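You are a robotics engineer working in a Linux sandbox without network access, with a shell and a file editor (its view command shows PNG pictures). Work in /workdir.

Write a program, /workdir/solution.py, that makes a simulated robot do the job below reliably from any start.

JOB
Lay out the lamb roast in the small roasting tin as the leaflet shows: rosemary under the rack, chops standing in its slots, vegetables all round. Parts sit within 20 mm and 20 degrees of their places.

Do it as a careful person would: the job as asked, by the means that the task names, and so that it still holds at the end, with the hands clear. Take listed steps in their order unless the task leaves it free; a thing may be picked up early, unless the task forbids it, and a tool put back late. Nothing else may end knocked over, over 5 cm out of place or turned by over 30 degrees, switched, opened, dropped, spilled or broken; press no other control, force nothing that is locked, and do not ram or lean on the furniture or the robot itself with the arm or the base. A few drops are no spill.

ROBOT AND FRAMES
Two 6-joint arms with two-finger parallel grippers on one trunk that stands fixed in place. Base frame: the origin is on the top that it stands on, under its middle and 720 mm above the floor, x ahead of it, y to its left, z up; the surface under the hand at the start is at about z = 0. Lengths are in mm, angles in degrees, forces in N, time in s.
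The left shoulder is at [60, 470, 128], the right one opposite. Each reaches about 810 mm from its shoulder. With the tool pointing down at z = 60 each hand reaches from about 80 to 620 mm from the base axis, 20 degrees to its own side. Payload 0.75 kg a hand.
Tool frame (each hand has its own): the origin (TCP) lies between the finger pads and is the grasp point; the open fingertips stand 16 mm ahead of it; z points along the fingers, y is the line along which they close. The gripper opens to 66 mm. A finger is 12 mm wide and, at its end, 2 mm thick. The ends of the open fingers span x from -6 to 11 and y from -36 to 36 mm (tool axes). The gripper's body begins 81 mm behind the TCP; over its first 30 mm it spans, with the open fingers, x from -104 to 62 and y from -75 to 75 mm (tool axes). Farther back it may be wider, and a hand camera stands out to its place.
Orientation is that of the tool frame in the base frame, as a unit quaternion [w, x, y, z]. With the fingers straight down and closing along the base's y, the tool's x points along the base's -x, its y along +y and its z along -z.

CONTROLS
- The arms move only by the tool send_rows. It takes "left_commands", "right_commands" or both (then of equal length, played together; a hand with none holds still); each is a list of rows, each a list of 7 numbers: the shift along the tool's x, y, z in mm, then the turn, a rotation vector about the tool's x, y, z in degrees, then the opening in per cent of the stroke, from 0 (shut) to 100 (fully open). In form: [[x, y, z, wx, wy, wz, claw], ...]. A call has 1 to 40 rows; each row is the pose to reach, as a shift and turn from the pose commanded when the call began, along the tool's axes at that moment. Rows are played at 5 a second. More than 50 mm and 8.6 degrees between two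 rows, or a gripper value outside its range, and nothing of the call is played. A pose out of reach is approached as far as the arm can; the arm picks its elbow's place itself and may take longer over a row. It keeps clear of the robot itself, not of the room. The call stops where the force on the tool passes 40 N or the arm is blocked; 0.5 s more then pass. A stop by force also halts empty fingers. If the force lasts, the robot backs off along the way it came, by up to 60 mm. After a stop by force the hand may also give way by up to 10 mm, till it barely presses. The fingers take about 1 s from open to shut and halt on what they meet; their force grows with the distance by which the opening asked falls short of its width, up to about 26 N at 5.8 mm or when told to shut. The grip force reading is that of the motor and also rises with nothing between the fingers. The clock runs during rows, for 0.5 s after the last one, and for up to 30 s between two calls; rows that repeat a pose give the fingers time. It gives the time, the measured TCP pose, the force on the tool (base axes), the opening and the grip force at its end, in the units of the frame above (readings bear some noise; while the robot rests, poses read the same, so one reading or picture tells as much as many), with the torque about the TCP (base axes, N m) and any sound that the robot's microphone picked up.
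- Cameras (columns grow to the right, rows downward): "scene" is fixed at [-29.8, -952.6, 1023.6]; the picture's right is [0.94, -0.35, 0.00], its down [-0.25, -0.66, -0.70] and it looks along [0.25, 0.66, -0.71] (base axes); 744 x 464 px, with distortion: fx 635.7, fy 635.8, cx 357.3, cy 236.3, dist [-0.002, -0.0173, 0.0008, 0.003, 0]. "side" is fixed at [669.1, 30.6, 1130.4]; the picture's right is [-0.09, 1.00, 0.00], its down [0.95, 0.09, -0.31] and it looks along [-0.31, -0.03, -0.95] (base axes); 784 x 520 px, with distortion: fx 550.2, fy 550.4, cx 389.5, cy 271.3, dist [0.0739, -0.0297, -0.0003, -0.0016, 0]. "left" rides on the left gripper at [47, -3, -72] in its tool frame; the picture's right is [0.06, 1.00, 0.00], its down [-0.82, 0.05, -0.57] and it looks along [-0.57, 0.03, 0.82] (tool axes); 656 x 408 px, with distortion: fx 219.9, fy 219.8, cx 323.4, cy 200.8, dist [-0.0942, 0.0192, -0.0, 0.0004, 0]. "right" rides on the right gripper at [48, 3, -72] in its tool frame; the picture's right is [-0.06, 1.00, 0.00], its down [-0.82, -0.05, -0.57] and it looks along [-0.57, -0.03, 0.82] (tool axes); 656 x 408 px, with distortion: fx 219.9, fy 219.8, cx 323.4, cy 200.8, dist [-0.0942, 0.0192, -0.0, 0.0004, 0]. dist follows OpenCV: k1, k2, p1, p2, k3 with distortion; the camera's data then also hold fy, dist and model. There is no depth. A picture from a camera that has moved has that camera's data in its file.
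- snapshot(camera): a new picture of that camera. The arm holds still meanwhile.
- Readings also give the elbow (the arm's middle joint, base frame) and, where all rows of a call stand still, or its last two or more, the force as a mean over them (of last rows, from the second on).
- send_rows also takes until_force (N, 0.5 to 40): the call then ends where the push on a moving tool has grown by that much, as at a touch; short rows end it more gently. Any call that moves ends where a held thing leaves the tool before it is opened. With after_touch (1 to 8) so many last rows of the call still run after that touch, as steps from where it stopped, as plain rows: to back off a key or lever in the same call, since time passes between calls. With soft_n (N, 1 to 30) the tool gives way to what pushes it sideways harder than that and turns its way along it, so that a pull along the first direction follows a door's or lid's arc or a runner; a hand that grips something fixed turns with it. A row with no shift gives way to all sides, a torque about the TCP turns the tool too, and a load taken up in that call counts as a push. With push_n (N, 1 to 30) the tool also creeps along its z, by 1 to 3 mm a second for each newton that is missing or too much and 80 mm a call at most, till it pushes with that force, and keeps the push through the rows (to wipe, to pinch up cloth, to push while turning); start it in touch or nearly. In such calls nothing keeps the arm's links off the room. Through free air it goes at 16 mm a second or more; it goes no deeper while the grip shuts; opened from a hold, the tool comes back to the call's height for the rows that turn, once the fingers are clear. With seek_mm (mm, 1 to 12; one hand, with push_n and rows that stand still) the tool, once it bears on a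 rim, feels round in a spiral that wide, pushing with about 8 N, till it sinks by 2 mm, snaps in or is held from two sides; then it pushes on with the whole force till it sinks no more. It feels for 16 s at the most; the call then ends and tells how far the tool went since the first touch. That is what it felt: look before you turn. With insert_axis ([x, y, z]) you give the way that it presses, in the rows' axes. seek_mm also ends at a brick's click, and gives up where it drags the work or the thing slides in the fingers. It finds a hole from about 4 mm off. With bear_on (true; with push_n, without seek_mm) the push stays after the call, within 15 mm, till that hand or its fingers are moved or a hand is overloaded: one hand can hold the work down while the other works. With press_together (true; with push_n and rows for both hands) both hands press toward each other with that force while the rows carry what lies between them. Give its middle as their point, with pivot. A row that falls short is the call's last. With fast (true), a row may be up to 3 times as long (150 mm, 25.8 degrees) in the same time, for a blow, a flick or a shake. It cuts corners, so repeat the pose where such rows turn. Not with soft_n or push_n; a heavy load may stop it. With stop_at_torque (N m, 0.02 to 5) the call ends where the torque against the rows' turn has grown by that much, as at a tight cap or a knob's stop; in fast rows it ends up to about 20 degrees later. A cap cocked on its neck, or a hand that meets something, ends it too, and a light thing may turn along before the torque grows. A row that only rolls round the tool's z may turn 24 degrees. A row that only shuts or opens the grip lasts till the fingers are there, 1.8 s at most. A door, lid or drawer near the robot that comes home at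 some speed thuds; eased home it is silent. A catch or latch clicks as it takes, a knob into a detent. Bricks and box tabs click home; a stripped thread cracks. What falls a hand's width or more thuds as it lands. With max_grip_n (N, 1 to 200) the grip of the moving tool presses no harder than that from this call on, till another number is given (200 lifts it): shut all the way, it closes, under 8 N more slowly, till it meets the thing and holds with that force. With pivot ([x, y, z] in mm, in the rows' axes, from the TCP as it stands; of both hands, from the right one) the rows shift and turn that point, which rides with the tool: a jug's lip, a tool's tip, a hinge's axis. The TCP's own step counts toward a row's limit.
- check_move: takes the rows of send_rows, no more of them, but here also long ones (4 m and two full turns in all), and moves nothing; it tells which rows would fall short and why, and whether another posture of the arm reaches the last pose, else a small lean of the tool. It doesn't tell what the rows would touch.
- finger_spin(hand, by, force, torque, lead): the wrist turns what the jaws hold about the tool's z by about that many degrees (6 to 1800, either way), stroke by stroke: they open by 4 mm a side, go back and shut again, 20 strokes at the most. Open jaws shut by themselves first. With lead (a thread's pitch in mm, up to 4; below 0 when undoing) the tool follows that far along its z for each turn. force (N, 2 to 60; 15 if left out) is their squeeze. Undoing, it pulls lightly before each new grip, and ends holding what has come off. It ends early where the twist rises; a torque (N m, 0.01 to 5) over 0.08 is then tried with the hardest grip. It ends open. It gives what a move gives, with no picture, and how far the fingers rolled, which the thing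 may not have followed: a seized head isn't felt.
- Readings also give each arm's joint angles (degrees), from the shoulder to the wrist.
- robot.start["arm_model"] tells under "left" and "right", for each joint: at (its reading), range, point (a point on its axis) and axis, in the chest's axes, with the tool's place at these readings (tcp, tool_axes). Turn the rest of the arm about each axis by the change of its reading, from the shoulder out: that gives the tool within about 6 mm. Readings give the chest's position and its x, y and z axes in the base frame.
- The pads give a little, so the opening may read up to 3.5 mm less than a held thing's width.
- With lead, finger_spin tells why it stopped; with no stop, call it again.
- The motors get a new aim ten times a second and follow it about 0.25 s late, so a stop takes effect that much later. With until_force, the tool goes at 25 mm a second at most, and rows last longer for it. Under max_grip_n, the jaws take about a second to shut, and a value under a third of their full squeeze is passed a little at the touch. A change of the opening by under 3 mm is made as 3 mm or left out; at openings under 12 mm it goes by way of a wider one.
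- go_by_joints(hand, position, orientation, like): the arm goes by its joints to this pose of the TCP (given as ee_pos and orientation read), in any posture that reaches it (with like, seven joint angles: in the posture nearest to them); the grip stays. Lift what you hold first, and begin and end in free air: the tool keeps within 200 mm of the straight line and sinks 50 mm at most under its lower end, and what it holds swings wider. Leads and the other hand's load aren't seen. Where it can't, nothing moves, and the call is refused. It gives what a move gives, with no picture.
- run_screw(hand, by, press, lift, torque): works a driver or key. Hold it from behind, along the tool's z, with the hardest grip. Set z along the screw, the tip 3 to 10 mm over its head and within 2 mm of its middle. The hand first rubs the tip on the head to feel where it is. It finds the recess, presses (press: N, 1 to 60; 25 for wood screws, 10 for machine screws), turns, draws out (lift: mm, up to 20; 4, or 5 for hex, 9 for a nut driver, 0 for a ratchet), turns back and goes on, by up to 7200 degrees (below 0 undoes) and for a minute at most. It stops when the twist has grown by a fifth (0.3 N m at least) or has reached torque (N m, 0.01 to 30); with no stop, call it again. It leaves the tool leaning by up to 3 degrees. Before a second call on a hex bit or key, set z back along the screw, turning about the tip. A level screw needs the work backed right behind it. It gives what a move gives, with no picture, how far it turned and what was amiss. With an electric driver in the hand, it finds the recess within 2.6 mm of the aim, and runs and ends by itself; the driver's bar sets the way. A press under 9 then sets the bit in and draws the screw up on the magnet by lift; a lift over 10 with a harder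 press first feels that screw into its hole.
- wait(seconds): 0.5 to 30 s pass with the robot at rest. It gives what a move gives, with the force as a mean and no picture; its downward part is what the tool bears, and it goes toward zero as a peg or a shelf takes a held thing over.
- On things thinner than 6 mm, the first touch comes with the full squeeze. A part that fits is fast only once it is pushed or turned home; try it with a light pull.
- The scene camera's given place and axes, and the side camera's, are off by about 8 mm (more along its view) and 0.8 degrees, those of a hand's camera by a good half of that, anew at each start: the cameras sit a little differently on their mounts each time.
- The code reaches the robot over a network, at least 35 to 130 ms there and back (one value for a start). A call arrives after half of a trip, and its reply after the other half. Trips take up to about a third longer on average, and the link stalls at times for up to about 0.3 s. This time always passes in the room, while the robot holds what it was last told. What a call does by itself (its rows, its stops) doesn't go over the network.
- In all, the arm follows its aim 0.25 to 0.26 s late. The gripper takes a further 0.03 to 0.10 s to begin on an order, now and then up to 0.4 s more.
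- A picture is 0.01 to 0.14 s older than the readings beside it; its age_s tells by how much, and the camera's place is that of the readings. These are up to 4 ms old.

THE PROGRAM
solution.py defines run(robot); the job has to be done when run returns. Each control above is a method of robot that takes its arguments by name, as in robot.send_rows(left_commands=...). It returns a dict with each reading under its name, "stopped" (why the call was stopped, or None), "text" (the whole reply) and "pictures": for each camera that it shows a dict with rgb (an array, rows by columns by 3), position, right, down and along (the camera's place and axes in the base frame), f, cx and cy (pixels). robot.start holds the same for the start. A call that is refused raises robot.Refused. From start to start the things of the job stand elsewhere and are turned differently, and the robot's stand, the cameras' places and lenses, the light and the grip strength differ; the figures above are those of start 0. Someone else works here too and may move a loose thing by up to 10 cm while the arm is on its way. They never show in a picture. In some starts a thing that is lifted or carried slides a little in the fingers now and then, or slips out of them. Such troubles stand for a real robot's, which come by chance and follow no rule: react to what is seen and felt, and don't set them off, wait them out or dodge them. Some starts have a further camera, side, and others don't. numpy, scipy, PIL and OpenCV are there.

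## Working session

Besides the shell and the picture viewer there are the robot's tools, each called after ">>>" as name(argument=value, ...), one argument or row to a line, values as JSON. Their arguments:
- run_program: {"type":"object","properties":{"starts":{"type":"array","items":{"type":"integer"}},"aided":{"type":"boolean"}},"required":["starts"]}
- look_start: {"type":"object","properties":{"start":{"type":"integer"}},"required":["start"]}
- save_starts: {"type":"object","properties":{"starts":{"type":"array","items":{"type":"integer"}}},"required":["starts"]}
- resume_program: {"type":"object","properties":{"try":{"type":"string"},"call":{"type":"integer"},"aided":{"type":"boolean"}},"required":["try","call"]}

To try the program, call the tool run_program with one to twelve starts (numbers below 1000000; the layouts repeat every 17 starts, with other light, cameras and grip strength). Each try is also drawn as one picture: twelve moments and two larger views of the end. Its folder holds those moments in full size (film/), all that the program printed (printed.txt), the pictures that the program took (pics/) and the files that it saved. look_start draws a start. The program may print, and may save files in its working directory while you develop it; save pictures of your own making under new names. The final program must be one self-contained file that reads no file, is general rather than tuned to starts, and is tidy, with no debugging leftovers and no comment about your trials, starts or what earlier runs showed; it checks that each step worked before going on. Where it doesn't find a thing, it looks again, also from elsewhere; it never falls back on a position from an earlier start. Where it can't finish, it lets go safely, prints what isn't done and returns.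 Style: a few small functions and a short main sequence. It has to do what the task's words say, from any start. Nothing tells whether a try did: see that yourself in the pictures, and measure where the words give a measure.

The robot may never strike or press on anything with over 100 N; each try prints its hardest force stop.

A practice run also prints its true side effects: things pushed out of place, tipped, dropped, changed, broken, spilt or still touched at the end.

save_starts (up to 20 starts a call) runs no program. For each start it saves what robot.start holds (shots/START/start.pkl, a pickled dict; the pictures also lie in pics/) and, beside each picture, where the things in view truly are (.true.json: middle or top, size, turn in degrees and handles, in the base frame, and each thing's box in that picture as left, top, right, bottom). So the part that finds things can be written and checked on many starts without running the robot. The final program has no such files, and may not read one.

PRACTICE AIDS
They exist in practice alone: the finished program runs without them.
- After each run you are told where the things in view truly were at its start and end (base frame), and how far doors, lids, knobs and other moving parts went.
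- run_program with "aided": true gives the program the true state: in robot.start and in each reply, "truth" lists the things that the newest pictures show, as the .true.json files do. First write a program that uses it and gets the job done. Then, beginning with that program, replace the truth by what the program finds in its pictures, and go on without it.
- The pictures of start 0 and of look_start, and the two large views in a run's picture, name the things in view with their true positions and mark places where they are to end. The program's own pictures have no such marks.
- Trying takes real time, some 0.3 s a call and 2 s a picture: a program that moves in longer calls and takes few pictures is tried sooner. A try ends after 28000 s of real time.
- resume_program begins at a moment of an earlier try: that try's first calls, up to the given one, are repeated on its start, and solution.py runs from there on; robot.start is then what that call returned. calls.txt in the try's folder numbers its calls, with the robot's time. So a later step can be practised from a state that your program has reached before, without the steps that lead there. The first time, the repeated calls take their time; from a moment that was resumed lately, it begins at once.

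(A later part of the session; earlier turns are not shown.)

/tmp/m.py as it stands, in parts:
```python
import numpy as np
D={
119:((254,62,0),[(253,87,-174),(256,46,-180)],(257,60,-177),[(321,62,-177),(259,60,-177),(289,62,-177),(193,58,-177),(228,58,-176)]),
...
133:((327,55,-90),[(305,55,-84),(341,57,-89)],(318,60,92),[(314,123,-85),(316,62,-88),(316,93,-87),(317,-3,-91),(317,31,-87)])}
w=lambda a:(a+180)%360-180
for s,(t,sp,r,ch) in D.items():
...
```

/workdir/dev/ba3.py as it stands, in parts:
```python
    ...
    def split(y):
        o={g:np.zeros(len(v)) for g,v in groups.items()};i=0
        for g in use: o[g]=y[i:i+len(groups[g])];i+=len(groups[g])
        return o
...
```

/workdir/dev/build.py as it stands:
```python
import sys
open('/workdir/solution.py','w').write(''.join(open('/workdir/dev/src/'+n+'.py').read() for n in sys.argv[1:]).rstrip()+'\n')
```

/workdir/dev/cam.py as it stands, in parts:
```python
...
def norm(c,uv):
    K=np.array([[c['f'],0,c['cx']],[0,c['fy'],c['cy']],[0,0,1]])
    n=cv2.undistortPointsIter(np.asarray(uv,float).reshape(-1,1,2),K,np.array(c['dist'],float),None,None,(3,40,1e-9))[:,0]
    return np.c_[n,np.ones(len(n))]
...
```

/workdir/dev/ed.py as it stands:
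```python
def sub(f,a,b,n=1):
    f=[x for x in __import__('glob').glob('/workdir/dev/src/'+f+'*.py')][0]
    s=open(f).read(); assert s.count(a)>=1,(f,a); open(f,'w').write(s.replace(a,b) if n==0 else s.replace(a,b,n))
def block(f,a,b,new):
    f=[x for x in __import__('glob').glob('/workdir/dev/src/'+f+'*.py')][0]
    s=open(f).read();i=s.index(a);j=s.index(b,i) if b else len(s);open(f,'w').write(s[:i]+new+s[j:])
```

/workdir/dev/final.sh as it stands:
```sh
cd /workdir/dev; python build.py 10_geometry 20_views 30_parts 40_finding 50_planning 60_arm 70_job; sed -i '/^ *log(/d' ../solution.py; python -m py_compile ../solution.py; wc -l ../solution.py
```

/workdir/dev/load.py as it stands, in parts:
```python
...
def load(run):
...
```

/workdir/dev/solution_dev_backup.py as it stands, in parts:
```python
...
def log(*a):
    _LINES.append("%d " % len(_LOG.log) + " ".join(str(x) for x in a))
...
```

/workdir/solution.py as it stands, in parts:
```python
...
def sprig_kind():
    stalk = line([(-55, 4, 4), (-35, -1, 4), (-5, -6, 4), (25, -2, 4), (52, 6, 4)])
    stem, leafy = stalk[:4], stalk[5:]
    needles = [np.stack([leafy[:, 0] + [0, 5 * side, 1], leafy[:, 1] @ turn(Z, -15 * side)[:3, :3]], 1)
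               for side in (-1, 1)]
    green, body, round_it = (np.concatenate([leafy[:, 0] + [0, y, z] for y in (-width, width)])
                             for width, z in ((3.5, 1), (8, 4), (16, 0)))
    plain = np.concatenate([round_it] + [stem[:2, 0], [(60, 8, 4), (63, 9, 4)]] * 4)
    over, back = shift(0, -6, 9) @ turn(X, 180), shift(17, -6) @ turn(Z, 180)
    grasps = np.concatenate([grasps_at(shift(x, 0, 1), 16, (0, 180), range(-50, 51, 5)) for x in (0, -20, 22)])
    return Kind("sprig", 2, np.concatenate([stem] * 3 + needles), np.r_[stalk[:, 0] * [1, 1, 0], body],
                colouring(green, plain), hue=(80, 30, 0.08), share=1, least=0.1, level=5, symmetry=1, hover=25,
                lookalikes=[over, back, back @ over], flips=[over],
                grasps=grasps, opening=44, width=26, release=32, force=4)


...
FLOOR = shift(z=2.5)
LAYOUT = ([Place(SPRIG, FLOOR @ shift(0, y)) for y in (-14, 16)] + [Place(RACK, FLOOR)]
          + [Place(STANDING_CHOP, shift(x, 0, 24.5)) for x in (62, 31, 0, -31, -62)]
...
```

```bash
cd /workdir; grep -n "    def grip" -B2 -A22 solution.py; grep -n "    def send" -A26 solution.py; grep -n "TOLERANCE\b" solution.py; sed -n 1047,1136p solution.py; grep -n -i -E "^ *(10[0-9]|11[0-9]|12[0-9]|13[0-9]) " runs/025_start125/calls.txt | cut -c1-170 | head -12; head -c 600 runs/025_start125/calls.txt
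```

```text
924-        return not self.send(step_between(poses[0], poses[1:-1][:40])) or self.load > TOUCH
925-
926:    def grip(self, opening, force=200):
927-        self.opening = opening
928-        self.holds = not opening
929-        self.send(np.zeros((1, 6)), max_grip_n=force)
930-
931-    def look(self):
932-        picture = self.robot.snapshot(camera=self.side)["pictures"][self.side]
933-        view = View(self.side, self.joints, picture, self.flaws)
934-        view.rgb = (view.rgb * self.gains).astype(np.uint8)
935-        if self.gap < 60:
936-            view.clear = CLEAR * (np.arange(len(CLEAR)) < 145)[:, None].astype(np.uint8)
937-        return view
938-
939-
940-# ---------------------------------------------------------------- keeping track of the table
941-
942-SURVEY = np.array([[54, 28, 46, 9, 100, 128], [31, 37, 29, 5, 116, 77], [55, 7, 76, 6, 111, -74],
943-                   [68, -18, 114, -42, 64, -80], [50, 9, 81, -38, 102, -110], [19, -23, 114, -27, 66, -150],
944-                   [-15, 17, 63, 5, 95, 138], [-34, 15, 67, 10, 83, 152], [-44, -30, 113, 3, 85, 93],
945-                   [-22, -21, 108, 2, 112, -18], [14, 22, 47, 0, 105, 0]])
946-TOLERANCE = 17                  # mm and degrees; the rest of what the job allows is for errors of measurement
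947-
948-
889:    def send(self, steps, **options):
890-        """Play rows with the present opening; tells whether they ran to their end."""
891-        rows = [[*step, 100 * self.opening / STROKE] for step in np.asarray(steps, float).tolist()]
892-        try:
893-            self.reading = self.robot.send_rows(**{f"{self.side}_commands": rows}, **options)
894-        except self.robot.Refused as refusal:
895-            raise Setback(f"a move was refused: {refusal}", self.pose) from refusal
896-        if self.gap < EMPTY or "left the tool" in (self.reading["stopped"] or ""):
897-            self.holds = False
898-        return not self.reading["stopped"]
899-
900-    def rows(self, route, stride):
901-        """Poses to read on the way through joint angles, a stride apart at most, with two more to come to rest.
902-
903-        The straighter the elbow is, the more slowly it has to move for the readings to stay true.
904-        """
905-        path, shares = [self.joints], np.linspace(0, 1, 41)
906-        for end in route:
907-            fine = np.linspace(path[-1], end, len(shares))
908-            steps = step_between(forward(self.side, fine[:-1]), forward(self.side, fine[1:]))
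909-            bends = np.abs(np.diff(np.log(fine[:, ELBOW].clip(10))))
910-            way = np.r_[0, np.max([length(steps[:, :3]), 5 * length(steps[:, 3:]), 350 * bends], 0).cumsum()]
911-            marks = np.linspace(0, way[-1], int(way[-1] / stride) + 2)[1:]
912-            path += list(fine[0] + np.interp(marks, way, shares)[:, None] * (end - fine[0]))
913-        return forward(self.side, np.array(path + path[-1:] * 2))
914-
915-    def swing(self, *route, stride=40):
946:TOLERANCE = 17                  # mm and degrees; the rest of what the job allows is for errors of measurement
1022:        return place if place and max(miss(place)) < (part.kind.leeway if part is self.newest else TOLERANCE) else None
    def look_at(self, arm, part, grasp):
        self.travel(arm, plan_vantage(arm, self.room(), part, part.pose @ grasp))
        return arm.look()

    def refit(self, part, views, share, held=None):
        """The part as new views show it near its known pose; None where they show less than a share of that spot.

        A glimpse past a held part can only correct the pose by a little.
        """
        screens = [other.points for other in self.parts if other is not part and (
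            other is held or other.kind is STANDING_CHOP is not part.kind)]
        views = [view.without(screens) for view in views]
        seen = in_view(part, views)
        if seen < share:
            return None
        kind = replace(part.kind, share=part.kind.share / 3) if part.kind.convex else part.kind
        found = fit(kind, part.pose, views, (3, 3, 1.2, 0, 0, kind.play))
        if self.empty_rack(part) and not held:
            found = best_slot(found, views)
        elif found.belief < 1.15 and kind not in (TIN, RACK) and not self.in_rack(part):
            wider = fit(kind, part.pose, views, (8, 8, 1.2 if len(views) == 1 else 4, 0, 0, 2 * kind.play))
            found = wider if wider.belief > 1.15 * found.belief else found
        if held and length(found.middle - part.middle) > 3 + 8 * seen:
            found.pose = part.pose
        return found

    def in_rack(self, part):
        return any(lies_over(part, rack) for rack in self.all(RACK))

    def is_slot(self, part, pose):
        return part.kind is STANDING_CHOP and self.in_rack(Part(part.kind, pose))

    def empty_rack(self, part):
        return part.kind is RACK and not any(map(self.in_rack, self.all(CHOP)))

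    def confirm(self, part, views, least=0.55, held=None):
        """Correct a part's pose by new views. If they do not bear it out, that is a setback, once."""
        found = self.refit(part, views, 0.15, held)
        if found and found.belief < least and part not in self.doubted:
            self.doubted.append(part)
            raise Setback(f"the {part.kind.name} is not where it was", shift(*part.middle))
        if found and found.belief > 0.7 and part is not self.tin:
            part.pose, part.belief = found.pose, found.belief

    def look_round(self, spot=None):
        """Look at a spot from several sides, or at the whole table, and bring the knowledge up to date."""
        stations, views = self.stations, []
        if spot is not None:
            around = plane(shift(*spot[:2], 20), 100, 100, 50)
            stations = sorted(stations, key=lambda view: -view.project(around)[1].clip(0, 1).mean())[:6]
        for arm in sorted(self.arms, key=lambda arm: -np.abs(arm.joints - PARK).max()):
            for station in self.stations:
                if station.side == arm.side and station in stations:
                    with suppress(Setback):
                        self.travel(arm, elsewhere(station.joints))
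                    views.append(arm.look())
        self.update(views)

    def update(self, views):
        """Correct the known parts, forget those that are gone and look for the missing ones."""
        for part in sorted(self.parts, key=lambda part: (part.kind is not TIN, part.kind is RACK)):
            if part.kind is SPRIG and self.in_rack(part):
                continue
            found = self.refit(part, views, 0.4 if part.kind in (TIN, RACK) else 0.8)
            if found and found.belief > (RACK.sure if self.empty_rack(part) else 0.75):
                part.pose, part.belief = found.pose, found.belief
            elif found and part is self.tin:
                self.follow_tin(views)
            elif found and (part.kind is not RACK or self.empty_rack(part)):
                self.parts.remove(part)
                self.shunned.append(shift(*part.middle))
        slots = [self.goal(place) for place in self.open_places() if place.kind is STANDING_CHOP and self.all(RACK)]
        self.parts = find_parts(views, self.parts, slots, [pose[:3, 3] for pose in self.shunned])
        self.visited = np.concatenate([self.visited] + [part.points for part in self.parts])

    def follow_tin(self, views):
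        """Find the tin where it has been pushed to; what is in it has gone along."""
        guesses = [self.tin.pose] + seeds(TIN, views, self.tin.middle, 330, 330, 3)
        found = likeliest(locate(TIN, pose, views) for pose in guesses)
        if found.belief > 0.75:
            push = nearest_turn(TIN, found.pose, self.tin.pose) @ np.linalg.inv(self.tin.pose)
            for part in [part for part in self.parts if lies_over(part, self.tin)] + [self.tin]:
                part.pose = push @ part.pose


def find_table(arms):
    """Survey the table, from other sides again if the tin or many of the parts are not found."""
    for stations in SURVEY, [elsewhere(joints) for joints in SURVEY], [elsewhere(joints) for joints in SURVEY]:
        views = survey(arms, stations)
        parts = find_parts(views)
100:100 189.4 s send_rows
101:101 190.4 s send_rows
102:102 193.2 s send_rows
103:103 195.2 s send_rows
104:104 198.4 s send_rows
105:105 200.2 s send_rows
106:106 201.5 s send_rows
107:107 202.5 s send_rows
108:108 203.5 s send_rows
109:109 204.6 s send_rows
110:110 205.6 s send_rows
111:111 206.6 s send_rows
1 3.0 s send_rows
2 6.0 s send_rows
3 6.2 s snapshot
4 8.4 s send_rows
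5 8.7 s snapshot
6 14.1 s send_rows
7 14.2 s snapshot
8 17.1 s send_rows
9 17.2 s snapshot
10 19.4 s send_rows
11 19.6 s snapshot
12 21.6 s send_rows
13 21.7 s snapshot
14 30.4 s send_rows
15 31.8 s send_rows
16 31.9 s snapshot
17 34.0 s send_rows
18 34.1 s snapshot
19 36.5 s send_rows
20 36.6 s snapshot
21 41.3 s send_rows
22 41.4 s snapshot
23 44.5 s send_rows
24 44.6 s snapshot
25 47.2 s send_rows
26 50.6 s send_rows
27 50.8 s snapshot
28 53.0 s send_rows
29 53.1 s snapshot
30 58.6 s send_rows
31 58.7 s snapshot
32 61.5 
```

```bash
cd /workdir/dev; cat > /tmp/dist.py <<'E'
import pickle,glob,numpy as np,os
for f in sorted(glob.glob('/workdir/runs/0[12]*_start*/log.pkl')):
    try: log=pickle.load(open(f,'rb'))
    except Exception as e: continue
    seen=[];out=[];tools=[]
    for k,e in enumerate(log):
        o=e[2] if len(e)==3 else None
        if not isinstance(o,dict): continue
        for s in('left','right'):
            if s+'_ee_pos' in o and o[s+'_ee_pos'][2]<130: tools.append(o[s+'_ee_pos'])
        for t in o.get('truth',[]):
            c=np.array(t['centre'],float)
            if not any(n==t['name'] and np.linalg.norm(c-p)<15 for n,p in seen):
                far=min([np.linalg.norm(c[:2]-np.array(p[:2])) for p in tools[-6:]] or [999])
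                if k>0 and far>110 and c[2]<50: out.append((k,t['name'].split()[-1],c.astype(int).tolist(),int(far)))
                seen.append((t['name'],c))
    print(f.split('/')[-2],len(log),out[:4])
E
timeout 500 python /tmp/dist.py | cut -c1-220
```

```text
010_start0 69 []
011_start0 896 [(261, 'rack', [273, 59, 33], 223)]
013_start34 200 []
013_start36 219 []
013_start37 493 []
015_start38 646 []
015_start39 497 [(289, 'chop', [366, 243, 35], 340)]
015_start41 805 [(165, 'half', [596, -466, 14], 767)]
016_start42 570 [(65, 'half', [498, -277, 26], 401), (236, 'chop', [237, 409, 23], 179), (377, 'chop', [313, 254, 23], 198)]
016_start43 544 []
016_start50 1036 [(208, 'chop', [242, 278, 23], 217), (208, 'chop', [319, 267, 23], 198)]
017_start51 1380 []
017_start55 921 [(750, 'round', [260, -50, 16], 164)]
017_start58 1089 []
017_start59 985 []
017_start61 926 []
017_start66 932 []
018_start69 816 [(478, 'sprig', [303, -38, 9], 142)]
018_start74 997 []
018_start79 893 []
018_start80 544 []
018_start81 1052 []
018_start82 993 []
019_start87 926 [(817, 'round', [343, -304, 16], 118)]
019_start88 1006 [(85, 'half', [472, -366, 26], 351)]
019_start90 1060 []
019_start94 1220 []
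019_start97 978 []
019_start98 617 []
022_start100 978 []
022_start101 1030 []
022_start102 1049 []
022_start106 989 []
022_start109 1033 []
022_start110 949 []
022_start112 954 []
022_start115 1023 []
023_start103 1321 []
023_start104 321 []
023_start105 900 [(174, 'rack', [553, 208, 29], 153)]
023_start107 1024 [(337, 'chop', [269, 263, 26], 116)]
024_start108 694 [(470, 'chop', [233, 291, 16], 274), (502, 'chop', [400, 367, 23], 178)]
024_start111 761 [(309, 'chop', [104, 267, 11], 117)]
024_start113 793 [(197, 'chop', [425, -2, 33], 316)]
024_start114 715 []
024_start116 809 []
024_start117 739 []
```

```bash
cd /workdir/dev; python - <<'E'
from ed import *
sub('70','for y in (-14, 16)]','for y in (-18, 20)]')
sub('30','width=26, release=32, force=4','width=26, release=30, force=4')
E
sh final.sh; diff bak/final_025.py ../solution.py; cp ../solution.py bak/final_026.py; python -c "
print([s%17 for s in (119,120,121,122,124,125,127,130,131,133)])
print([s%17 for s in (118,123,126,128,129,132,134,142,150,153)])"
```

```text
1322 ../solution.py
368c368
<                 grasps=grasps, opening=44, width=26, release=32, force=4)
---
>                 grasps=grasps, opening=44, width=26, release=30, force=4)
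956c956
< LAYOUT = ([Place(SPRIG, FLOOR @ shift(0, y)) for y in (-14, 16)] + [Place(RACK, FLOOR)]
---
> LAYOUT = ([Place(SPRIG, FLOOR @ shift(0, y)) for y in (-18, 20)] + [Place(RACK, FLOOR)]
[0, 1, 2, 3, 5, 6, 8, 11, 12, 14]
[16, 4, 7, 9, 10, 13, 15, 6, 14, 0]
```

>>> run_program(
  starts=[118,123,126,128,129,132,134,142,148,150],
)

```text
start 118: the program ran to its end; ended at 1660 s after 1015 calls; force stops 0; side effects: none; picture: runs/026_start118/film.png
truly, at the start (base frame, mm): small roasting tin middle [303.0, -14.0, 23.0], turned 84.0 degrees; long rosemary sprig middle [515.0, 85.0, 5.0], turned 69.0 degrees; long rosemary sprig middle [363.0, 266.0, 17.0], turned 85.0 degrees; wire chop rack middle [592.0, 355.0, 29.0], turned -15.0 degrees; lamb chop middle [243.0, 424.0, 23.0], turned -19.0 degrees; lamb chop middle [333.0, 416.0, 23.0], turned -21.0 degrees; lamb chop middle [418.0, 405.0, 23.0], turned -18.0 degrees; lamb chop middle [226.0, 274.0, 23.0], turned 161.0 degrees; lamb chop middle [302.0, 265.0, 23.0], turned 158.0 degrees; potato round middle [239.0, -398.0, 24.0], turned -175.0 degrees; potato round middle [389.0, -262.0, 24.0], turned -84.0 degrees; potato round middle [420.0, -533.0, 12.0], turned -135.0 degrees; potato round middle [478.0, -316.0, 24.0], turned -139.0 degrees; tomato half middle [135.0, -317.0, 14.0], turned -171.0 degrees; tomato half middle [313.0, -296.0, 26.0], turned -106.0 degrees; tomato half middle [496.0, -107.0, 14.0], turned -177.0 degrees
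truly, at the end (base frame, mm): small roasting tin middle [303.0, -14.0, 23.0], turned 84.0 degrees; long rosemary sprig middle [324.0, -9.0, 9.0], turned -96.0 degrees; long rosemary sprig middle [285.0, -6.0, 9.0], turned -95.0 degrees; wire chop rack middle [303.0, -13.0, 33.0], turned -95.0 degrees; lamb chop middle [308.0, 51.0, 82.0], turned -95.0 degrees; lamb chop middle [301.0, -16.0, 82.0], turned -96.0 degrees; lamb chop middle [305.0, 20.0, 82.0], turned -96.0 degrees; lamb chop middle [302.0, -44.0, 82.0], turned -95.0 degrees; lamb chop middle [296.0, -76.0, 82.0], turned -97.0 degrees; potato round middle [370.0, -143.0, 16.0], turned -110.0 degrees; potato round middle [396.0, 100.0, 16.0], turned -133.0 degrees; potato round middle [237.0, 117.0, 16.0], turned 50.0 degrees; potato round middle [212.0, -128.0, 16.0], turned 148.0 degrees; tomato half middle [378.0, -84.0, 18.0], turned 123.0 degrees; tomato half middle [228.0, 55.0, 18.0], turned -42.0 degrees; tomato half middle [217.0, -64.0, 18.0], turned 139.0 degrees
The roast is laid out.

start 123: the program ran to its end; ended at 1537 s after 991 calls; force stops 0; side effects: none; picture: runs/026_start123/film.png
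truly, at the start (base frame, mm): small roasting tin middle [337.0, 73.0, 23.0], turned -91.0 degrees; long rosemary sprig middle [386.0, 368.0, 17.0], turned -84.0 degrees; long rosemary sprig middle [440.0, 374.0, 17.0], turned -84.0 degrees; wire chop rack middle [556.0, 376.0, 29.0], turned 102.0 degrees; lamb chop middle [229.0, 503.0, 23.0], turned -7.0 degrees; lamb chop middle [318.0, 515.0, 23.0], turned -9.0 degrees; lamb chop middle [404.0, 522.0, 23.0], turned -6.0 degrees; lamb chop middle [243.0, 354.0, 23.0], turned 173.0 degrees; lamb chop middle [320.0, 361.0, 23.0], turned 170.0 degrees; potato round middle [150.0, 111.0, 12.0], turned -101.0 degrees; potato round middle [399.0, -292.0, 24.0], turned 52.0 degrees; potato round middle [520.0, 65.0, 12.0], turned 149.0 degrees; potato round middle [527.0, -64.0, 12.0], turned -148.0 degrees; tomato half middle [139.0, 7.0, 14.0], turned -22.0 degrees; tomato half middle [574.0, -386.0, 14.0], turned -47.0 degrees; tomato half middle [318.0, -448.0, 14.0], turned -74.0 degrees
truly, at the end (base frame, mm): small roasting tin middle [338.0, 73.0, 23.0], turned -91.0 degrees; long rosemary sprig middle [320.0, 76.0, 9.0], turned -90.0 degrees; long rosemary sprig middle [360.0, 71.0, 9.0], turned -90.0 degrees; wire chop rack middle [337.0, 73.0, 33.0], turned -90.0 degrees; lamb chop middle [335.0, 137.0, 82.0], turned -90.0 degrees; lamb chop middle [336.0, 73.0, 82.0], turned -90.0 degrees; lamb chop middle [335.0, 107.0, 82.0], turned -90.0 degrees; lamb chop middle [336.0, 11.0, 82.0], turned -91.0 degrees; lamb chop middle [338.0, 41.0, 82.0], turned -90.0 degrees; potato round middle [257.0, 195.0, 16.0], turned -53.0 degrees; potato round middle [257.0, -49.0, 16.0], turned -17.0 degrees; potato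 round middle [421.0, 195.0, 16.0], turned -149.0 degrees; potato round middle [417.0, -53.0, 16.0], turned 140.0 degrees; tomato half middle [260.0, 135.0, 18.0], turned 175.0 degrees; tomato half middle [256.0, 14.0, 18.0], turned -33.0 degrees; tomato half middle [419.0, 133.0, 18.0], turned 96.0 degrees
The roast is laid out.

start 126: the program ran to its end; ended at 1617 s after 1006 calls; force stops 0; side effects: none; picture: runs/026_start126/film.png
truly, at the start (base frame, mm): small roasting tin middle [353.0, -130.0, 23.0], turned -85.0 degrees; long rosemary sprig middle [399.0, 143.0, 17.0], turned -88.0 degrees; long rosemary sprig middle [534.0, -229.0, 5.0], turned 84.0 degrees; wire chop rack middle [602.0, 180.0, 29.0], turned 25.0 degrees; lamb chop middle [251.0, 289.0, 23.0], turned -11.0 degrees; lamb chop middle [341.0, 294.0, 23.0], turned -13.0 degrees; lamb chop middle [427.0, 296.0, 23.0], turned -10.0 degrees; lamb chop middle [255.0, 138.0, 23.0], turned 169.0 degrees; lamb chop middle [332.0, 141.0, 23.0], turned 166.0 degrees; potato round middle [200.0, -359.0, 19.0], turned 110.0 degrees; potato round middle [331.0, -533.0, 24.0], turned 93.0 degrees; potato round middle [508.0, -458.0, 24.0], turned 101.0 degrees; potato round middle [544.0, -51.0, 12.0], turned -88.0 degrees; tomato half middle [154.0, -241.0, 14.0], turned -3.0 degrees; tomato half middle [358.0, -631.0, 14.0], turned 31.0 degrees; tomato half middle [507.0, -550.0, 26.0], turned -147.0 degrees
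truly, at the end (base frame, mm): small roasting tin middle [353.0, -130.0, 23.0], turned -85.0 degrees; long rosemary sprig middle [335.0, -129.0, 9.0], turned -85.0 degrees; long rosemary sprig middle [371.0, -128.0, 9.0], turned -85.0 degrees; wire chop rack middle [354.0, -129.0, 33.0], turned 95.0 degrees; lamb chop middle [349.0, -99.0, 82.0], turned -86.0 degrees; lamb chop middle [352.0, -129.0, 82.0], turned -86.0 degrees; lamb chop middle [346.0, -68.0, 82.0], turned -84.0 degrees; lamb chop middle [361.0, -191.0, 82.0], turned -84.0 degrees; lamb chop middle [358.0, -160.0, 82.0], turned -85.0 degrees; potato round middle [285.0, -259.0, 16.0], turned 174.0 degrees; potato round middle [262.0, -16.0, 16.0], turned 114.0 degrees; potato round middle [424.0, -1.0, 16.0], turned 155.0 degrees; potato round middle [446.0, -244.0, 16.0], turned -175.0 degrees; tomato half middle [278.0, -200.0, 18.0], turned 117.0 degrees; tomato half middle [268.0, -77.0, 18.0], turned 157.0 degrees; tomato half middle [428.0, -62.0, 18.0], turned -31.0 degrees
Looking again: the rack is not where it was
The roast is laid out.

start 128: the program ran to its end; ended at 1636 s after 1033 calls; force stops 0; side effects: none; picture: runs/026_start128/film.png
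truly, at the start (base frame, mm): small roasting tin middle [280.0, 26.0, 23.0], turned 8.0 degrees; long rosemary sprig middle [550.0, 160.0, 5.0], turned 99.0 degrees; long rosemary sprig middle [403.0, 310.0, 17.0], turned -90.0 degrees; wire chop rack middle [541.0, 370.0, 29.0], turned -135.0 degrees; lamb chop middle [206.0, 461.0, 23.0], turned -13.0 degrees; lamb chop middle [296.0, 463.0, 23.0], turned -15.0 degrees; lamb chop middle [382.0, 461.0, 23.0], turned -12.0 degrees; lamb chop middle [205.0, 310.0, 23.0], turned 167.0 degrees; lamb chop middle [282.0, 310.0, 23.0], turned 164.0 degrees; potato round middle [176.0, -215.0, 12.0], turned -74.0 degrees; potato round middle [330.0, -297.0, 24.0], turned 18.0 degrees; potato round middle [572.0, -360.0, 12.0], turned -2.0 degrees; potato round middle [533.0, -68.0, 12.0], turned -149.0 degrees; tomato half middle [371.0, -373.0, 26.0], turned 39.0 degrees; tomato half middle [335.0, -487.0, 14.0], turned -26.0 degrees; tomato half middle [500.0, -297.0, 26.0], turned -3.0 degrees
truly, at the end (base frame, mm): small roasting tin middle [280.0, 26.0, 23.0], turned 8.0 degrees; long rosemary sprig middle [286.0, 9.0, 9.0], turned -171.0 degrees; long rosemary sprig middle [280.0, 46.0, 9.0], turned -171.0 degrees; wire chop rack middle [282.0, 27.0, 33.0], turned 8.0 degrees; lamb chop middle [345.0, 37.0, 82.0], turned -173.0 degrees; lamb chop middle [285.0, 25.0, 82.0], turned -172.0 degrees; lamb chop middle [314.0, 30.0, 82.0], turned -173.0 degrees; lamb chop middle [254.0, 19.0, 82.0], turned -172.0 degrees; lamb chop middle [222.0, 19.0, 82.0], turned -171.0 degrees; potato round middle [390.0, 118.0, 16.0], turned -173.0 degrees; potato round middle [415.0, -35.0, 16.0], turned -111.0 degrees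; potato round middle [148.0, 88.0, 16.0], turned -175.0 degrees; potato round middle [173.0, -70.0, 16.0], turned 28.0 degrees; tomato half middle [331.0, 116.0, 18.0], turned 25.0 degrees; tomato half middle [354.0, -45.0, 18.0], turned 40.0 degrees; tomato half middle [210.0, 96.0, 18.0], turned 50.0 degrees
The roast is laid out.

start 129: the program ran to its end; ended at 1474 s after 967 calls; force stops 0; side effects: none; picture: runs/026_start129/film.png
truly, at the start (base frame, mm): small roasting tin middle [336.0, -57.0, 23.0], turned -91.0 degrees; long rosemary sprig middle [77.0, 253.0, 5.0], turned 63.0 degrees; long rosemary sprig middle [445.0, 251.0, 17.0], turned -87.0 degrees; wire chop rack middle [598.0, 338.0, 29.0], turned -48.0 degrees; lamb chop middle [241.0, 392.0, 23.0], turned -10.0 degrees; lamb chop middle [331.0, 399.0, 23.0], turned -12.0 degrees; lamb chop middle [417.0, 401.0, 23.0], turned -9.0 degrees; lamb chop middle [247.0, 242.0, 23.0], turned 170.0 degrees; lamb chop middle [324.0, 245.0, 23.0], turned 167.0 degrees; potato round middle [157.0, -145.0, 12.0], turned 152.0 degrees; potato round middle [517.0, -193.0, 12.0], turned 91.0 degrees; potato round middle [532.0, -55.0, 12.0], turned 71.0 degrees; potato round middle [247.0, -534.0, 12.0], turned -100.0 degrees; tomato half middle [266.0, -312.0, 26.0], turned -162.0 degrees; tomato half middle [209.0, -449.0, 26.0], turned -34.0 degrees; tomato half middle [172.0, -292.0, 14.0], turned -26.0 degrees
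truly, at the end (base frame, mm): small roasting tin middle [336.0, -57.0, 23.0], turned -91.0 degrees; long rosemary sprig middle [356.0, -53.0, 9.0], turned -91.0 degrees; long rosemary sprig middle [319.0, -55.0, 9.0], turned -90.0 degrees; wire chop rack middle [333.0, -60.0, 33.0], turned -91.0 degrees; lamb chop middle [335.0, 4.0, 82.0], turned -90.0 degrees; lamb chop middle [332.0, -59.0, 82.0], turned -93.0 degrees; lamb chop middle [338.0, -27.0, 82.0], turned -92.0 degrees; lamb chop middle [332.0, -121.0, 82.0], turned -91.0 degrees; lamb chop middle [332.0, -90.0, 82.0], turned -90.0 degrees; potato round middle [260.0, 68.0, 16.0], turned 30.0 degrees; potato round middle [417.0, 64.0, 16.0], turned 143.0 degrees; potato round middle [415.0, -181.0, 16.0], turned -9.0 degrees; potato round middle [254.0, -177.0, 16.0], turned -28.0 degrees; tomato half middle [417.0, 3.0, 18.0], turned 67.0 degrees; tomato half middle [415.0, -118.0, 18.0], turned -13.0 degrees; tomato half middle [255.0, -116.0, 18.0], turned 60.0 degrees
The roast is laid out.

start 132: the program ran to its end; ended at 1760 s after 1035 calls; force stops 0; side effects: none; picture: runs/026_start132/film.png
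truly, at the start (base frame, mm): small roasting tin middle [349.0, 19.0, 23.0], turned -180.0 degrees; long rosemary sprig middle [107.0, 199.0, 5.0], turned 105.0 degrees; long rosemary sprig middle [432.0, 241.0, 17.0], turned -89.0 degrees; wire chop rack middle [590.0, 351.0, 29.0], turned 127.0 degrees; lamb chop middle [234.0, 390.0, 23.0], turned -12.0 degrees; lamb chop middle [324.0, 393.0, 23.0], turned -14.0 degrees; lamb chop middle [410.0, 393.0, 23.0], turned -11.0 degrees; lamb chop middle [234.0, 240.0, 23.0], turned 168.0 degrees; lamb chop middle [311.0, 240.0, 23.0], turned 165.0 degrees; potato round middle [534.0, -197.0, 12.0], turned -39.0 degrees; potato round middle [140.0, -266.0, 12.0], turned -59.0 degrees; potato round middle [191.0, -189.0, 12.0], turned 86.0 degrees; potato round middle [368.0, -207.0, 12.0], turned -124.0 degrees; tomato half middle [167.0, -366.0, 14.0], turned -80.0 degrees; tomato half middle [246.0, -284.0, 26.0], turned -120.0 degrees; tomato half middle [405.0, -370.0, 26.0], turned 150.0 degrees
truly, at the end (base frame, mm): small roasting tin middle [351.0, 17.0, 23.0], turned 180.0 degrees; long rosemary sprig middle [351.0, -3.0, 9.0], turned 180.0 degrees; long rosemary sprig middle [356.0, 36.0, 9.0], turned -180.0 degrees; wire chop rack middle [345.0, 17.0, 33.0], turned 1.0 degrees; lamb chop middle [409.0, 17.0, 82.0], turned -179.0 degrees; lamb chop middle [282.0, 15.0, 82.0], turned 180.0 degrees; lamb chop middle [378.0, 17.0, 82.0], turned -179.0 degrees; lamb chop middle [346.0, 15.0, 82.0], turned -178.0 degrees; lamb chop middle [316.0, 16.0, 82.0], turned -179.0 degrees; potato round middle [229.0, -66.0, 16.0], turned 159.0 degrees; potato round middle [231.0, 96.0, 16.0], turned 91.0 degrees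; potato round middle [474.0, 96.0, 16.0], turned -169.0 degrees; potato round middle [477.0, -63.0, 16.0], turned -122.0 degrees; tomato half middle [292.0, -65.0, 18.0], turned 151.0 degrees; tomato half middle [414.0, -65.0, 18.0], turned 1.0 degrees; tomato half middle [412.0, 97.0, 18.0], turned 75.0 degrees
Looking again: the rack is not where it was
The roast is laid out.

start 134: the program ran to its end; ended at 1450 s after 947 calls; force stops 0; side effects: none; picture: runs/026_start134/film.png
truly, at the start (base frame, mm): small roasting tin middle [340.0, -90.0, 23.0], turned -90.0 degrees; long rosemary sprig middle [589.0, 130.0, 5.0], turned 156.0 degrees; long rosemary sprig middle [355.0, 168.0, 17.0], turned -89.0 degrees; wire chop rack middle [509.0, 278.0, 29.0], turned -124.0 degrees; lamb chop middle [158.0, 318.0, 23.0], turned -12.0 degrees; lamb chop middle [248.0, 321.0, 23.0], turned -14.0 degrees; lamb chop middle [334.0, 320.0, 23.0], turned -11.0 degrees; lamb chop middle [157.0, 168.0, 23.0], turned 168.0 degrees; lamb chop middle [234.0, 167.0, 23.0], turned 165.0 degrees; potato round middle [328.0, -492.0, 24.0], turned -87.0 degrees; potato round middle [270.0, -583.0, 12.0], turned -61.0 degrees; potato round middle [518.0, -202.0, 12.0], turned -25.0 degrees; potato round middle [543.0, -336.0, 19.0], turned 119.0 degrees; tomato half middle [455.0, -318.0, 26.0], turned -84.0 degrees; tomato half middle [153.0, -254.0, 14.0], turned 70.0 degrees; tomato half middle [452.0, -593.0, 14.0], turned 67.0 degrees
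truly, at the end (base frame, mm): small roasting tin middle [341.0, -90.0, 23.0], turned -90.0 degrees; long rosemary sprig middle [361.0, -85.0, 9.0], turned -90.0 degrees; long rosemary sprig middle [324.0, -93.0, 9.0], turned -89.0 degrees; wire chop rack middle [340.0, -91.0, 33.0], turned -91.0 degrees; lamb chop middle [341.0, -29.0, 82.0], turned -93.0 degrees; lamb chop middle [340.0, -58.0, 82.0], turned -91.0 degrees; lamb chop middle [339.0, -124.0, 82.0], turned -92.0 degrees; lamb chop middle [335.0, -154.0, 82.0], turned -92.0 degrees; lamb chop middle [339.0, -90.0, 82.0], turned -93.0 degrees; potato round middle [260.0, 34.0, 16.0], turned -87.0 degrees; potato round middle [260.0, -212.0, 16.0], turned 179.0 degrees; potato round middle [421.0, -214.0, 16.0], turned -81.0 degrees; potato round middle [423.0, 34.0, 16.0], turned 173.0 degrees; tomato half middle [422.0, -28.0, 18.0], turned -117.0 degrees; tomato half middle [261.0, -150.0, 18.0], turned 180.0 degrees; tomato half middle [260.0, -28.0, 18.0], turned 173.0 degrees
The roast is laid out.

start 142: the program ran to its end; ended at 1754 s after 1072 calls; force stops 0; side effects: none; picture: runs/026_start142/film.png
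truly, at the start (base frame, mm): small roasting tin middle [340.0, 60.0, 23.0], turned -90.0 degrees; long rosemary sprig middle [103.0, 160.0, 5.0], turned -136.0 degrees; long rosemary sprig middle [438.0, 364.0, 17.0], turned -90.0 degrees; wire chop rack middle [594.0, 408.0, 29.0], turned 33.0 degrees; lamb chop middle [242.0, 516.0, 23.0], turned -13.0 degrees; lamb chop middle [332.0, 518.0, 23.0], turned -15.0 degrees; lamb chop middle [418.0, 516.0, 23.0], turned -12.0 degrees; lamb chop middle [239.0, 366.0, 23.0], turned 167.0 degrees; lamb chop middle [316.0, 365.0, 23.0], turned 164.0 degrees; potato round middle [543.0, -56.0, 12.0], turned 30.0 degrees; potato round middle [317.0, -155.0, 24.0], turned 135.0 degrees; potato round middle [540.0, -198.0, 20.0], turned 167.0 degrees; potato round middle [575.0, -277.0, 12.0], turned 157.0 degrees; tomato half middle [490.0, -272.0, 26.0], turned 77.0 degrees; tomato half middle [535.0, -129.0, 17.0], turned -3.0 degrees; tomato half middle [405.0, -270.0, 26.0], turned 150.0 degrees
truly, at the end (base frame, mm): small roasting tin middle [340.0, 60.0, 23.0], turned -90.0 degrees; long rosemary sprig middle [360.0, 61.0, 9.0], turned -90.0 degrees; long rosemary sprig middle [321.0, 63.0, 9.0], turned -89.0 degrees; wire chop rack middle [341.0, 59.0, 33.0], turned 90.0 degrees; lamb chop middle [338.0, 122.0, 82.0], turned -88.0 degrees; lamb chop middle [338.0, 91.0, 82.0], turned -89.0 degrees; lamb chop middle [339.0, 59.0, 82.0], turned -88.0 degrees; lamb chop middle [345.0, -3.0, 82.0], turned -91.0 degrees; lamb chop middle [341.0, 26.0, 82.0], turned -90.0 degrees; potato round middle [422.0, -63.0, 16.0], turned -84.0 degrees; potato round middle [268.0, 184.0, 16.0], turned -114.0 degrees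; potato round middle [261.0, -63.0, 16.0], turned -108.0 degrees; potato round middle [421.0, 182.0, 16.0], turned -33.0 degrees; tomato half middle [260.0, 0.0, 18.0], turned 64.0 degrees; tomato half middle [260.0, 121.0, 18.0], turned -48.0 degrees; tomato half middle [421.0, 121.0, 18.0], turned -61.0 degrees
The roast is laid out.

start 148: the program ran to its end; ended at 1559 s after 966 calls; force stops 0; side effects: none; picture: runs/026_start148/film.png
truly, at the start (base frame, mm): small roasting tin middle [342.0, -24.0, 23.0], turned -90.0 degrees; long rosemary sprig middle [401.0, 242.0, 17.0], turned 90.0 degrees; long rosemary sprig middle [532.0, 22.0, 5.0], turned -118.0 degrees; wire chop rack middle [580.0, 197.0, 29.0], turned 11.0 degrees; lamb chop middle [222.0, 409.0, 23.0], turned -12.0 degrees; lamb chop middle [312.0, 412.0, 23.0], turned -14.0 degrees; lamb chop middle [398.0, 411.0, 23.0], turned -11.0 degrees; lamb chop middle [222.0, 259.0, 23.0], turned 168.0 degrees; lamb chop middle [299.0, 259.0, 23.0], turned 165.0 degrees; potato round middle [516.0, -377.0, 24.0], turned 98.0 degrees; potato round middle [165.0, -175.0, 12.0], turned 27.0 degrees; potato round middle [222.0, -517.0, 19.0], turned -54.0 degrees; potato round middle [530.0, -121.0, 12.0], turned -161.0 degrees; tomato half middle [492.0, -303.0, 26.0], turned 80.0 degrees; tomato half middle [345.0, -285.0, 26.0], turned -16.0 degrees; tomato half middle [333.0, -405.0, 26.0], turned -36.0 degrees
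truly, at the end (base frame, mm): small roasting tin middle [343.0, -24.0, 23.0], turned -90.0 degrees; long rosemary sprig middle [362.0, -24.0, 9.0], turned -90.0 degrees; wire chop rack middle [331.0, -23.0, 33.0], turned 90.0 degrees; lamb chop middle [329.0, 40.0, 82.0], turned -91.0 degrees; lamb chop middle [331.0, -22.0, 82.0], turned -88.0 degrees; lamb chop middle [329.0, 10.0, 82.0], turned -89.0 degrees; lamb chop middle [329.0, -87.0, 82.0], turned -90.0 degrees; lamb chop middle [331.0, -55.0, 82.0], turned -90.0 degrees; potato round middle [262.0, -148.0, 16.0], turned -107.0 degrees; potato round middle [262.0, 98.0, 16.0], turned -117.0 degrees; potato round middle [423.0, 100.0, 16.0], turned 151.0 degrees; potato round middle [424.0, -147.0, 16.0], turned 121.0 degrees; tomato half middle [423.0, -85.0, 18.0], turned -55.0 degrees; tomato half middle [423.0, 36.0, 18.0], turned 48.0 degrees; tomato half middle [261.0, 35.0, 18.0], turned 136.0 degrees; tomato half middle [264.0, -83.0, 18.0], turned -109.0 degrees
The roast is laid out.

start 150: the program ran to its end; ended at 1631 s after 1038 calls; force stops 0; side effects: none; picture: runs/026_start150/film.png
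truly, at the start (base frame, mm): small roasting tin middle [328.0, 54.0, 23.0], turned -91.0 degrees; long rosemary sprig middle [550.0, 464.0, 5.0], turned -47.0 degrees; long rosemary sprig middle [50.0, 280.0, 5.0], turned 106.0 degrees; wire chop rack middle [531.0, 254.0, 29.0], turned -86.0 degrees; lamb chop middle [242.0, 507.0, 23.0], turned -15.0 degrees; lamb chop middle [332.0, 505.0, 23.0], turned -17.0 degrees; lamb chop middle [418.0, 500.0, 23.0], turned -14.0 degrees; lamb chop middle [234.0, 356.0, 23.0], turned 165.0 degrees; lamb chop middle [311.0, 353.0, 23.0], turned 162.0 degrees; potato round middle [140.0, -224.0, 12.0], turned -21.0 degrees; potato round middle [518.0, -160.0, 24.0], turned -137.0 degrees; potato round middle [151.0, -9.0, 12.0], turned -12.0 degrees; potato round middle [526.0, 4.0, 12.0], turned -106.0 degrees; tomato half middle [225.0, -223.0, 26.0], turned -11.0 degrees; tomato half middle [276.0, -350.0, 26.0], turned 132.0 degrees; tomato half middle [475.0, -447.0, 14.0], turned -84.0 degrees
truly, at the end (base frame, mm): small roasting tin middle [329.0, 55.0, 23.0], turned -90.0 degrees; long rosemary sprig middle [311.0, 56.0, 9.0], turned -90.0 degrees; long rosemary sprig middle [348.0, 57.0, 9.0], turned -90.0 degrees; wire chop rack middle [318.0, 58.0, 33.0], turned 88.0 degrees; lamb chop middle [319.0, 121.0, 82.0], turned -93.0 degrees; lamb chop middle [317.0, 58.0, 82.0], turned -89.0 degrees; lamb chop middle [318.0, 91.0, 82.0], turned -91.0 degrees; lamb chop middle [316.0, -7.0, 82.0], turned -92.0 degrees; lamb chop middle [316.0, 27.0, 82.0], turned -94.0 degrees; potato round middle [248.0, -68.0, 16.0], turned 126.0 degrees; potato round middle [408.0, -68.0, 16.0], turned 151.0 degrees;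 potato round middle [250.0, 179.0, 16.0], turned 52.0 degrees; potato round middle [410.0, 176.0, 16.0], turned 7.0 degrees; tomato half middle [248.0, 118.0, 18.0], turned -139.0 degrees; tomato half middle [410.0, 113.0, 18.0], turned 47.0 degrees; tomato half middle [249.0, -6.0, 18.0], turned -51.0 degrees
The roast is laid out.
```

```bash
cd /workdir/dev; for s in 118 123 126 128 129 132 134 142 148 150; do (timeout 560 python t_final.py 026_start$s > /tmp/fin_$s.txt 2>&1 &) ; done; sleep 5; while pgrep -f t_final.py >/dev/null; do sleep 3; done; for s in 118 123 126 128 129 132 134 142 148 150; do cat /tmp/fin_$s.txt; done
python - <<'E'
src=open('/tmp/m.py').read()
D='''D={
118:((303,-14,84),[(324,-9,-96),(285,-6,-95)],(303,-13,-95),[(308,51,-95),(301,-16,-96),(305,20,-96),(302,-44,-95),(296,-76,-97)]),
123:((338,73,-91),[(320,76,-90),(360,71,-90)],(337,73,-90),[(335,137,-90),(336,73,-90),(335,107,-90),(336,11,-91),(338,41,-90)]),
126:((353,-130,-85),[(335,-129,-85),(371,-128,-85)],(354,-129,95),[(349,-99,-86),(352,-129,-86),(346,-68,-84),(361,-191,-84),(358,-160,-85)]),
128:((280,26,8),[(286,9,-171),(280,46,-171)],(282,27,8),[(345,37,-173),(285,25,-172),(314,30,-173),(254,19,-172),(222,19,-171)]),
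129:((336,-57,-91),[(356,-53,-91),(319,-55,-90)],(333,-60,-91),[(335,4,-90),(332,-59,-93),(338,-27,-92),(332,-121,-91),(332,-90,-90)]),
132:((351,17,180),[(351,-3,180),(356,36,-180)],(345,17,1),[(409,17,-179),(282,15,180),(378,17,-179),(346,15,-178),(316,16,-179)]),
134:((341,-90,-90),[(361,-85,-90),(324,-93,-89)],(340,-91,-91),[(341,-29,-93),(340,-58,-91),(339,-124,-92),(335,-154,-92),(339,-90,-93)]),
142:((340,60,-90),[(360,61,-90),(321,63,-89)],(341,59,90),[(338,122,-88),(338,91,-89),(339,59,-88),(345,-3,-91),(341,26,-90)]),
148:((343,-24,-90),[(362,-24,-90)],(331,-23,90),[(329,40,-91),(331,-22,-88),(329,10,-89),(329,-87,-90),(331,-55,-90)]),
150:((329,55,-90),[(311,56,-90),(348,57,-90)],(318,58,88),[(319,121,-93),(317,58,-89),(318,91,-91),(316,-7,-92),(316,27,-94)])}
'''
exec('import numpy as np\n'+D+src[src.index('w=lambda'):])
E
cd /workdir/view; python -c "
import cv2,numpy as np
S=[118,123,126,128,129,132,134,142,148,150]
I=[cv2.imread(f'end_026_start{s}.png') for s in S]
for i,s in zip(I,S): cv2.putText(i,str(s),(5,20),0,.6,(0,255,255),2)
I+= [np.zeros_like(I[0])]*2
cv2.imwrite('ends026.png',np.vstack([np.hstack(I[k*4:k*4+4]) for k in range(3)]))
"; ls /workdir/runs/026_start148/pics | sort -n | sed -n 24,60p | tr '\n' ' '
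```

```text
026_start118 po0 po1 po2 po2 to3 to2 to1 to1 pe1/2 pe1/1 on2 on1
026_start123 po2 po2 po2 po2 to6 to2 to1 to1 pe1/5 pe4/2 on1 on2
026_start126 po4 po2 po1 po2 to1 to2 to1 to1 pe1/1 pe8/0 on1 on4
026_start128 po2 po1 po3 po5 to2 to2 to1 to2 pe5/0 pe1/1 on3 on0
026_start129 po1 po1 po1 po3 to0 to1 to1 to6 pe2/3 pe5/2 on2 on6
026_start132 po2 po3 po3 po1 to2 to3 to3 to1 pe6/2 pe5/3 on3 on5
026_start134 po2 po1 po2 po2 to0 to0 to2 to1 pe4/0 pe5/2 on1 on1
026_start142 po2 po2 po2 po8 to1 to0 to1 to1 pe1/2 pe6/0 on2 on1
026_start148 po2 po2 po1 po1 to0 to2 to1 to2 pe5/4 pe4/1 on2 on0
026_start150 po1 po1 po2 po1 to2 to2 to3 to1 pe2/0 pe8/2 on2 on2
118 sprigs [(-6, -19, 1), (-7, 20, 0)] rack (-1, 0) chop worst 4
123 sprigs [(-3, -18, 1), (2, 22, 1)] rack (0, -1) chop worst 5
126 sprigs [(-3, -18, 0), (0, 18, 0)] rack (-1, 1) chop worst 3
128 sprigs [(-3, -20, 1), (-4, 18, 1)] rack (-2, -1) chop worst 5
129 sprigs [(-2, -17, 1), (-4, 20, 0)] rack (3, -3) chop worst 4
132 sprigs [(-5, -19, 0), (0, 20, 0)] rack (6, 0) chop worst 7
134 sprigs [(3, -17, 1), (-5, 20, 0)] rack (1, -1) chop worst 6
142 sprigs [(-3, -19, 1), (-1, 20, 0)] rack (1, 1) chop worst 5
148 sprigs [(0, 19, 0)] rack (-1, -12) chop worst 14
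150 sprigs [(-1, -18, 0), (-2, 19, 0)] rack (-3, -11) chop worst 13
022_left.png 025_left.json 025_left.png 027_left.json 027_left.png 030_left.json 030_left.png 034_right.json 034_right.png 036_right.json 036_right.png 039_right.json 039_right.png 041_right.json 041_right.png 044_right.json 044_right.png 046_right.json 046_right.png 050_right.json 050_right.png 052_right.json 052_right.png 055_right.json 055_right.png 057_right.json 057_right.png 060_right.json 060_right.png 064_left.json 064_left.png 066_left.json 066_left.png 103_left.json 103_left.png 107_right.json 107_right.png 
```

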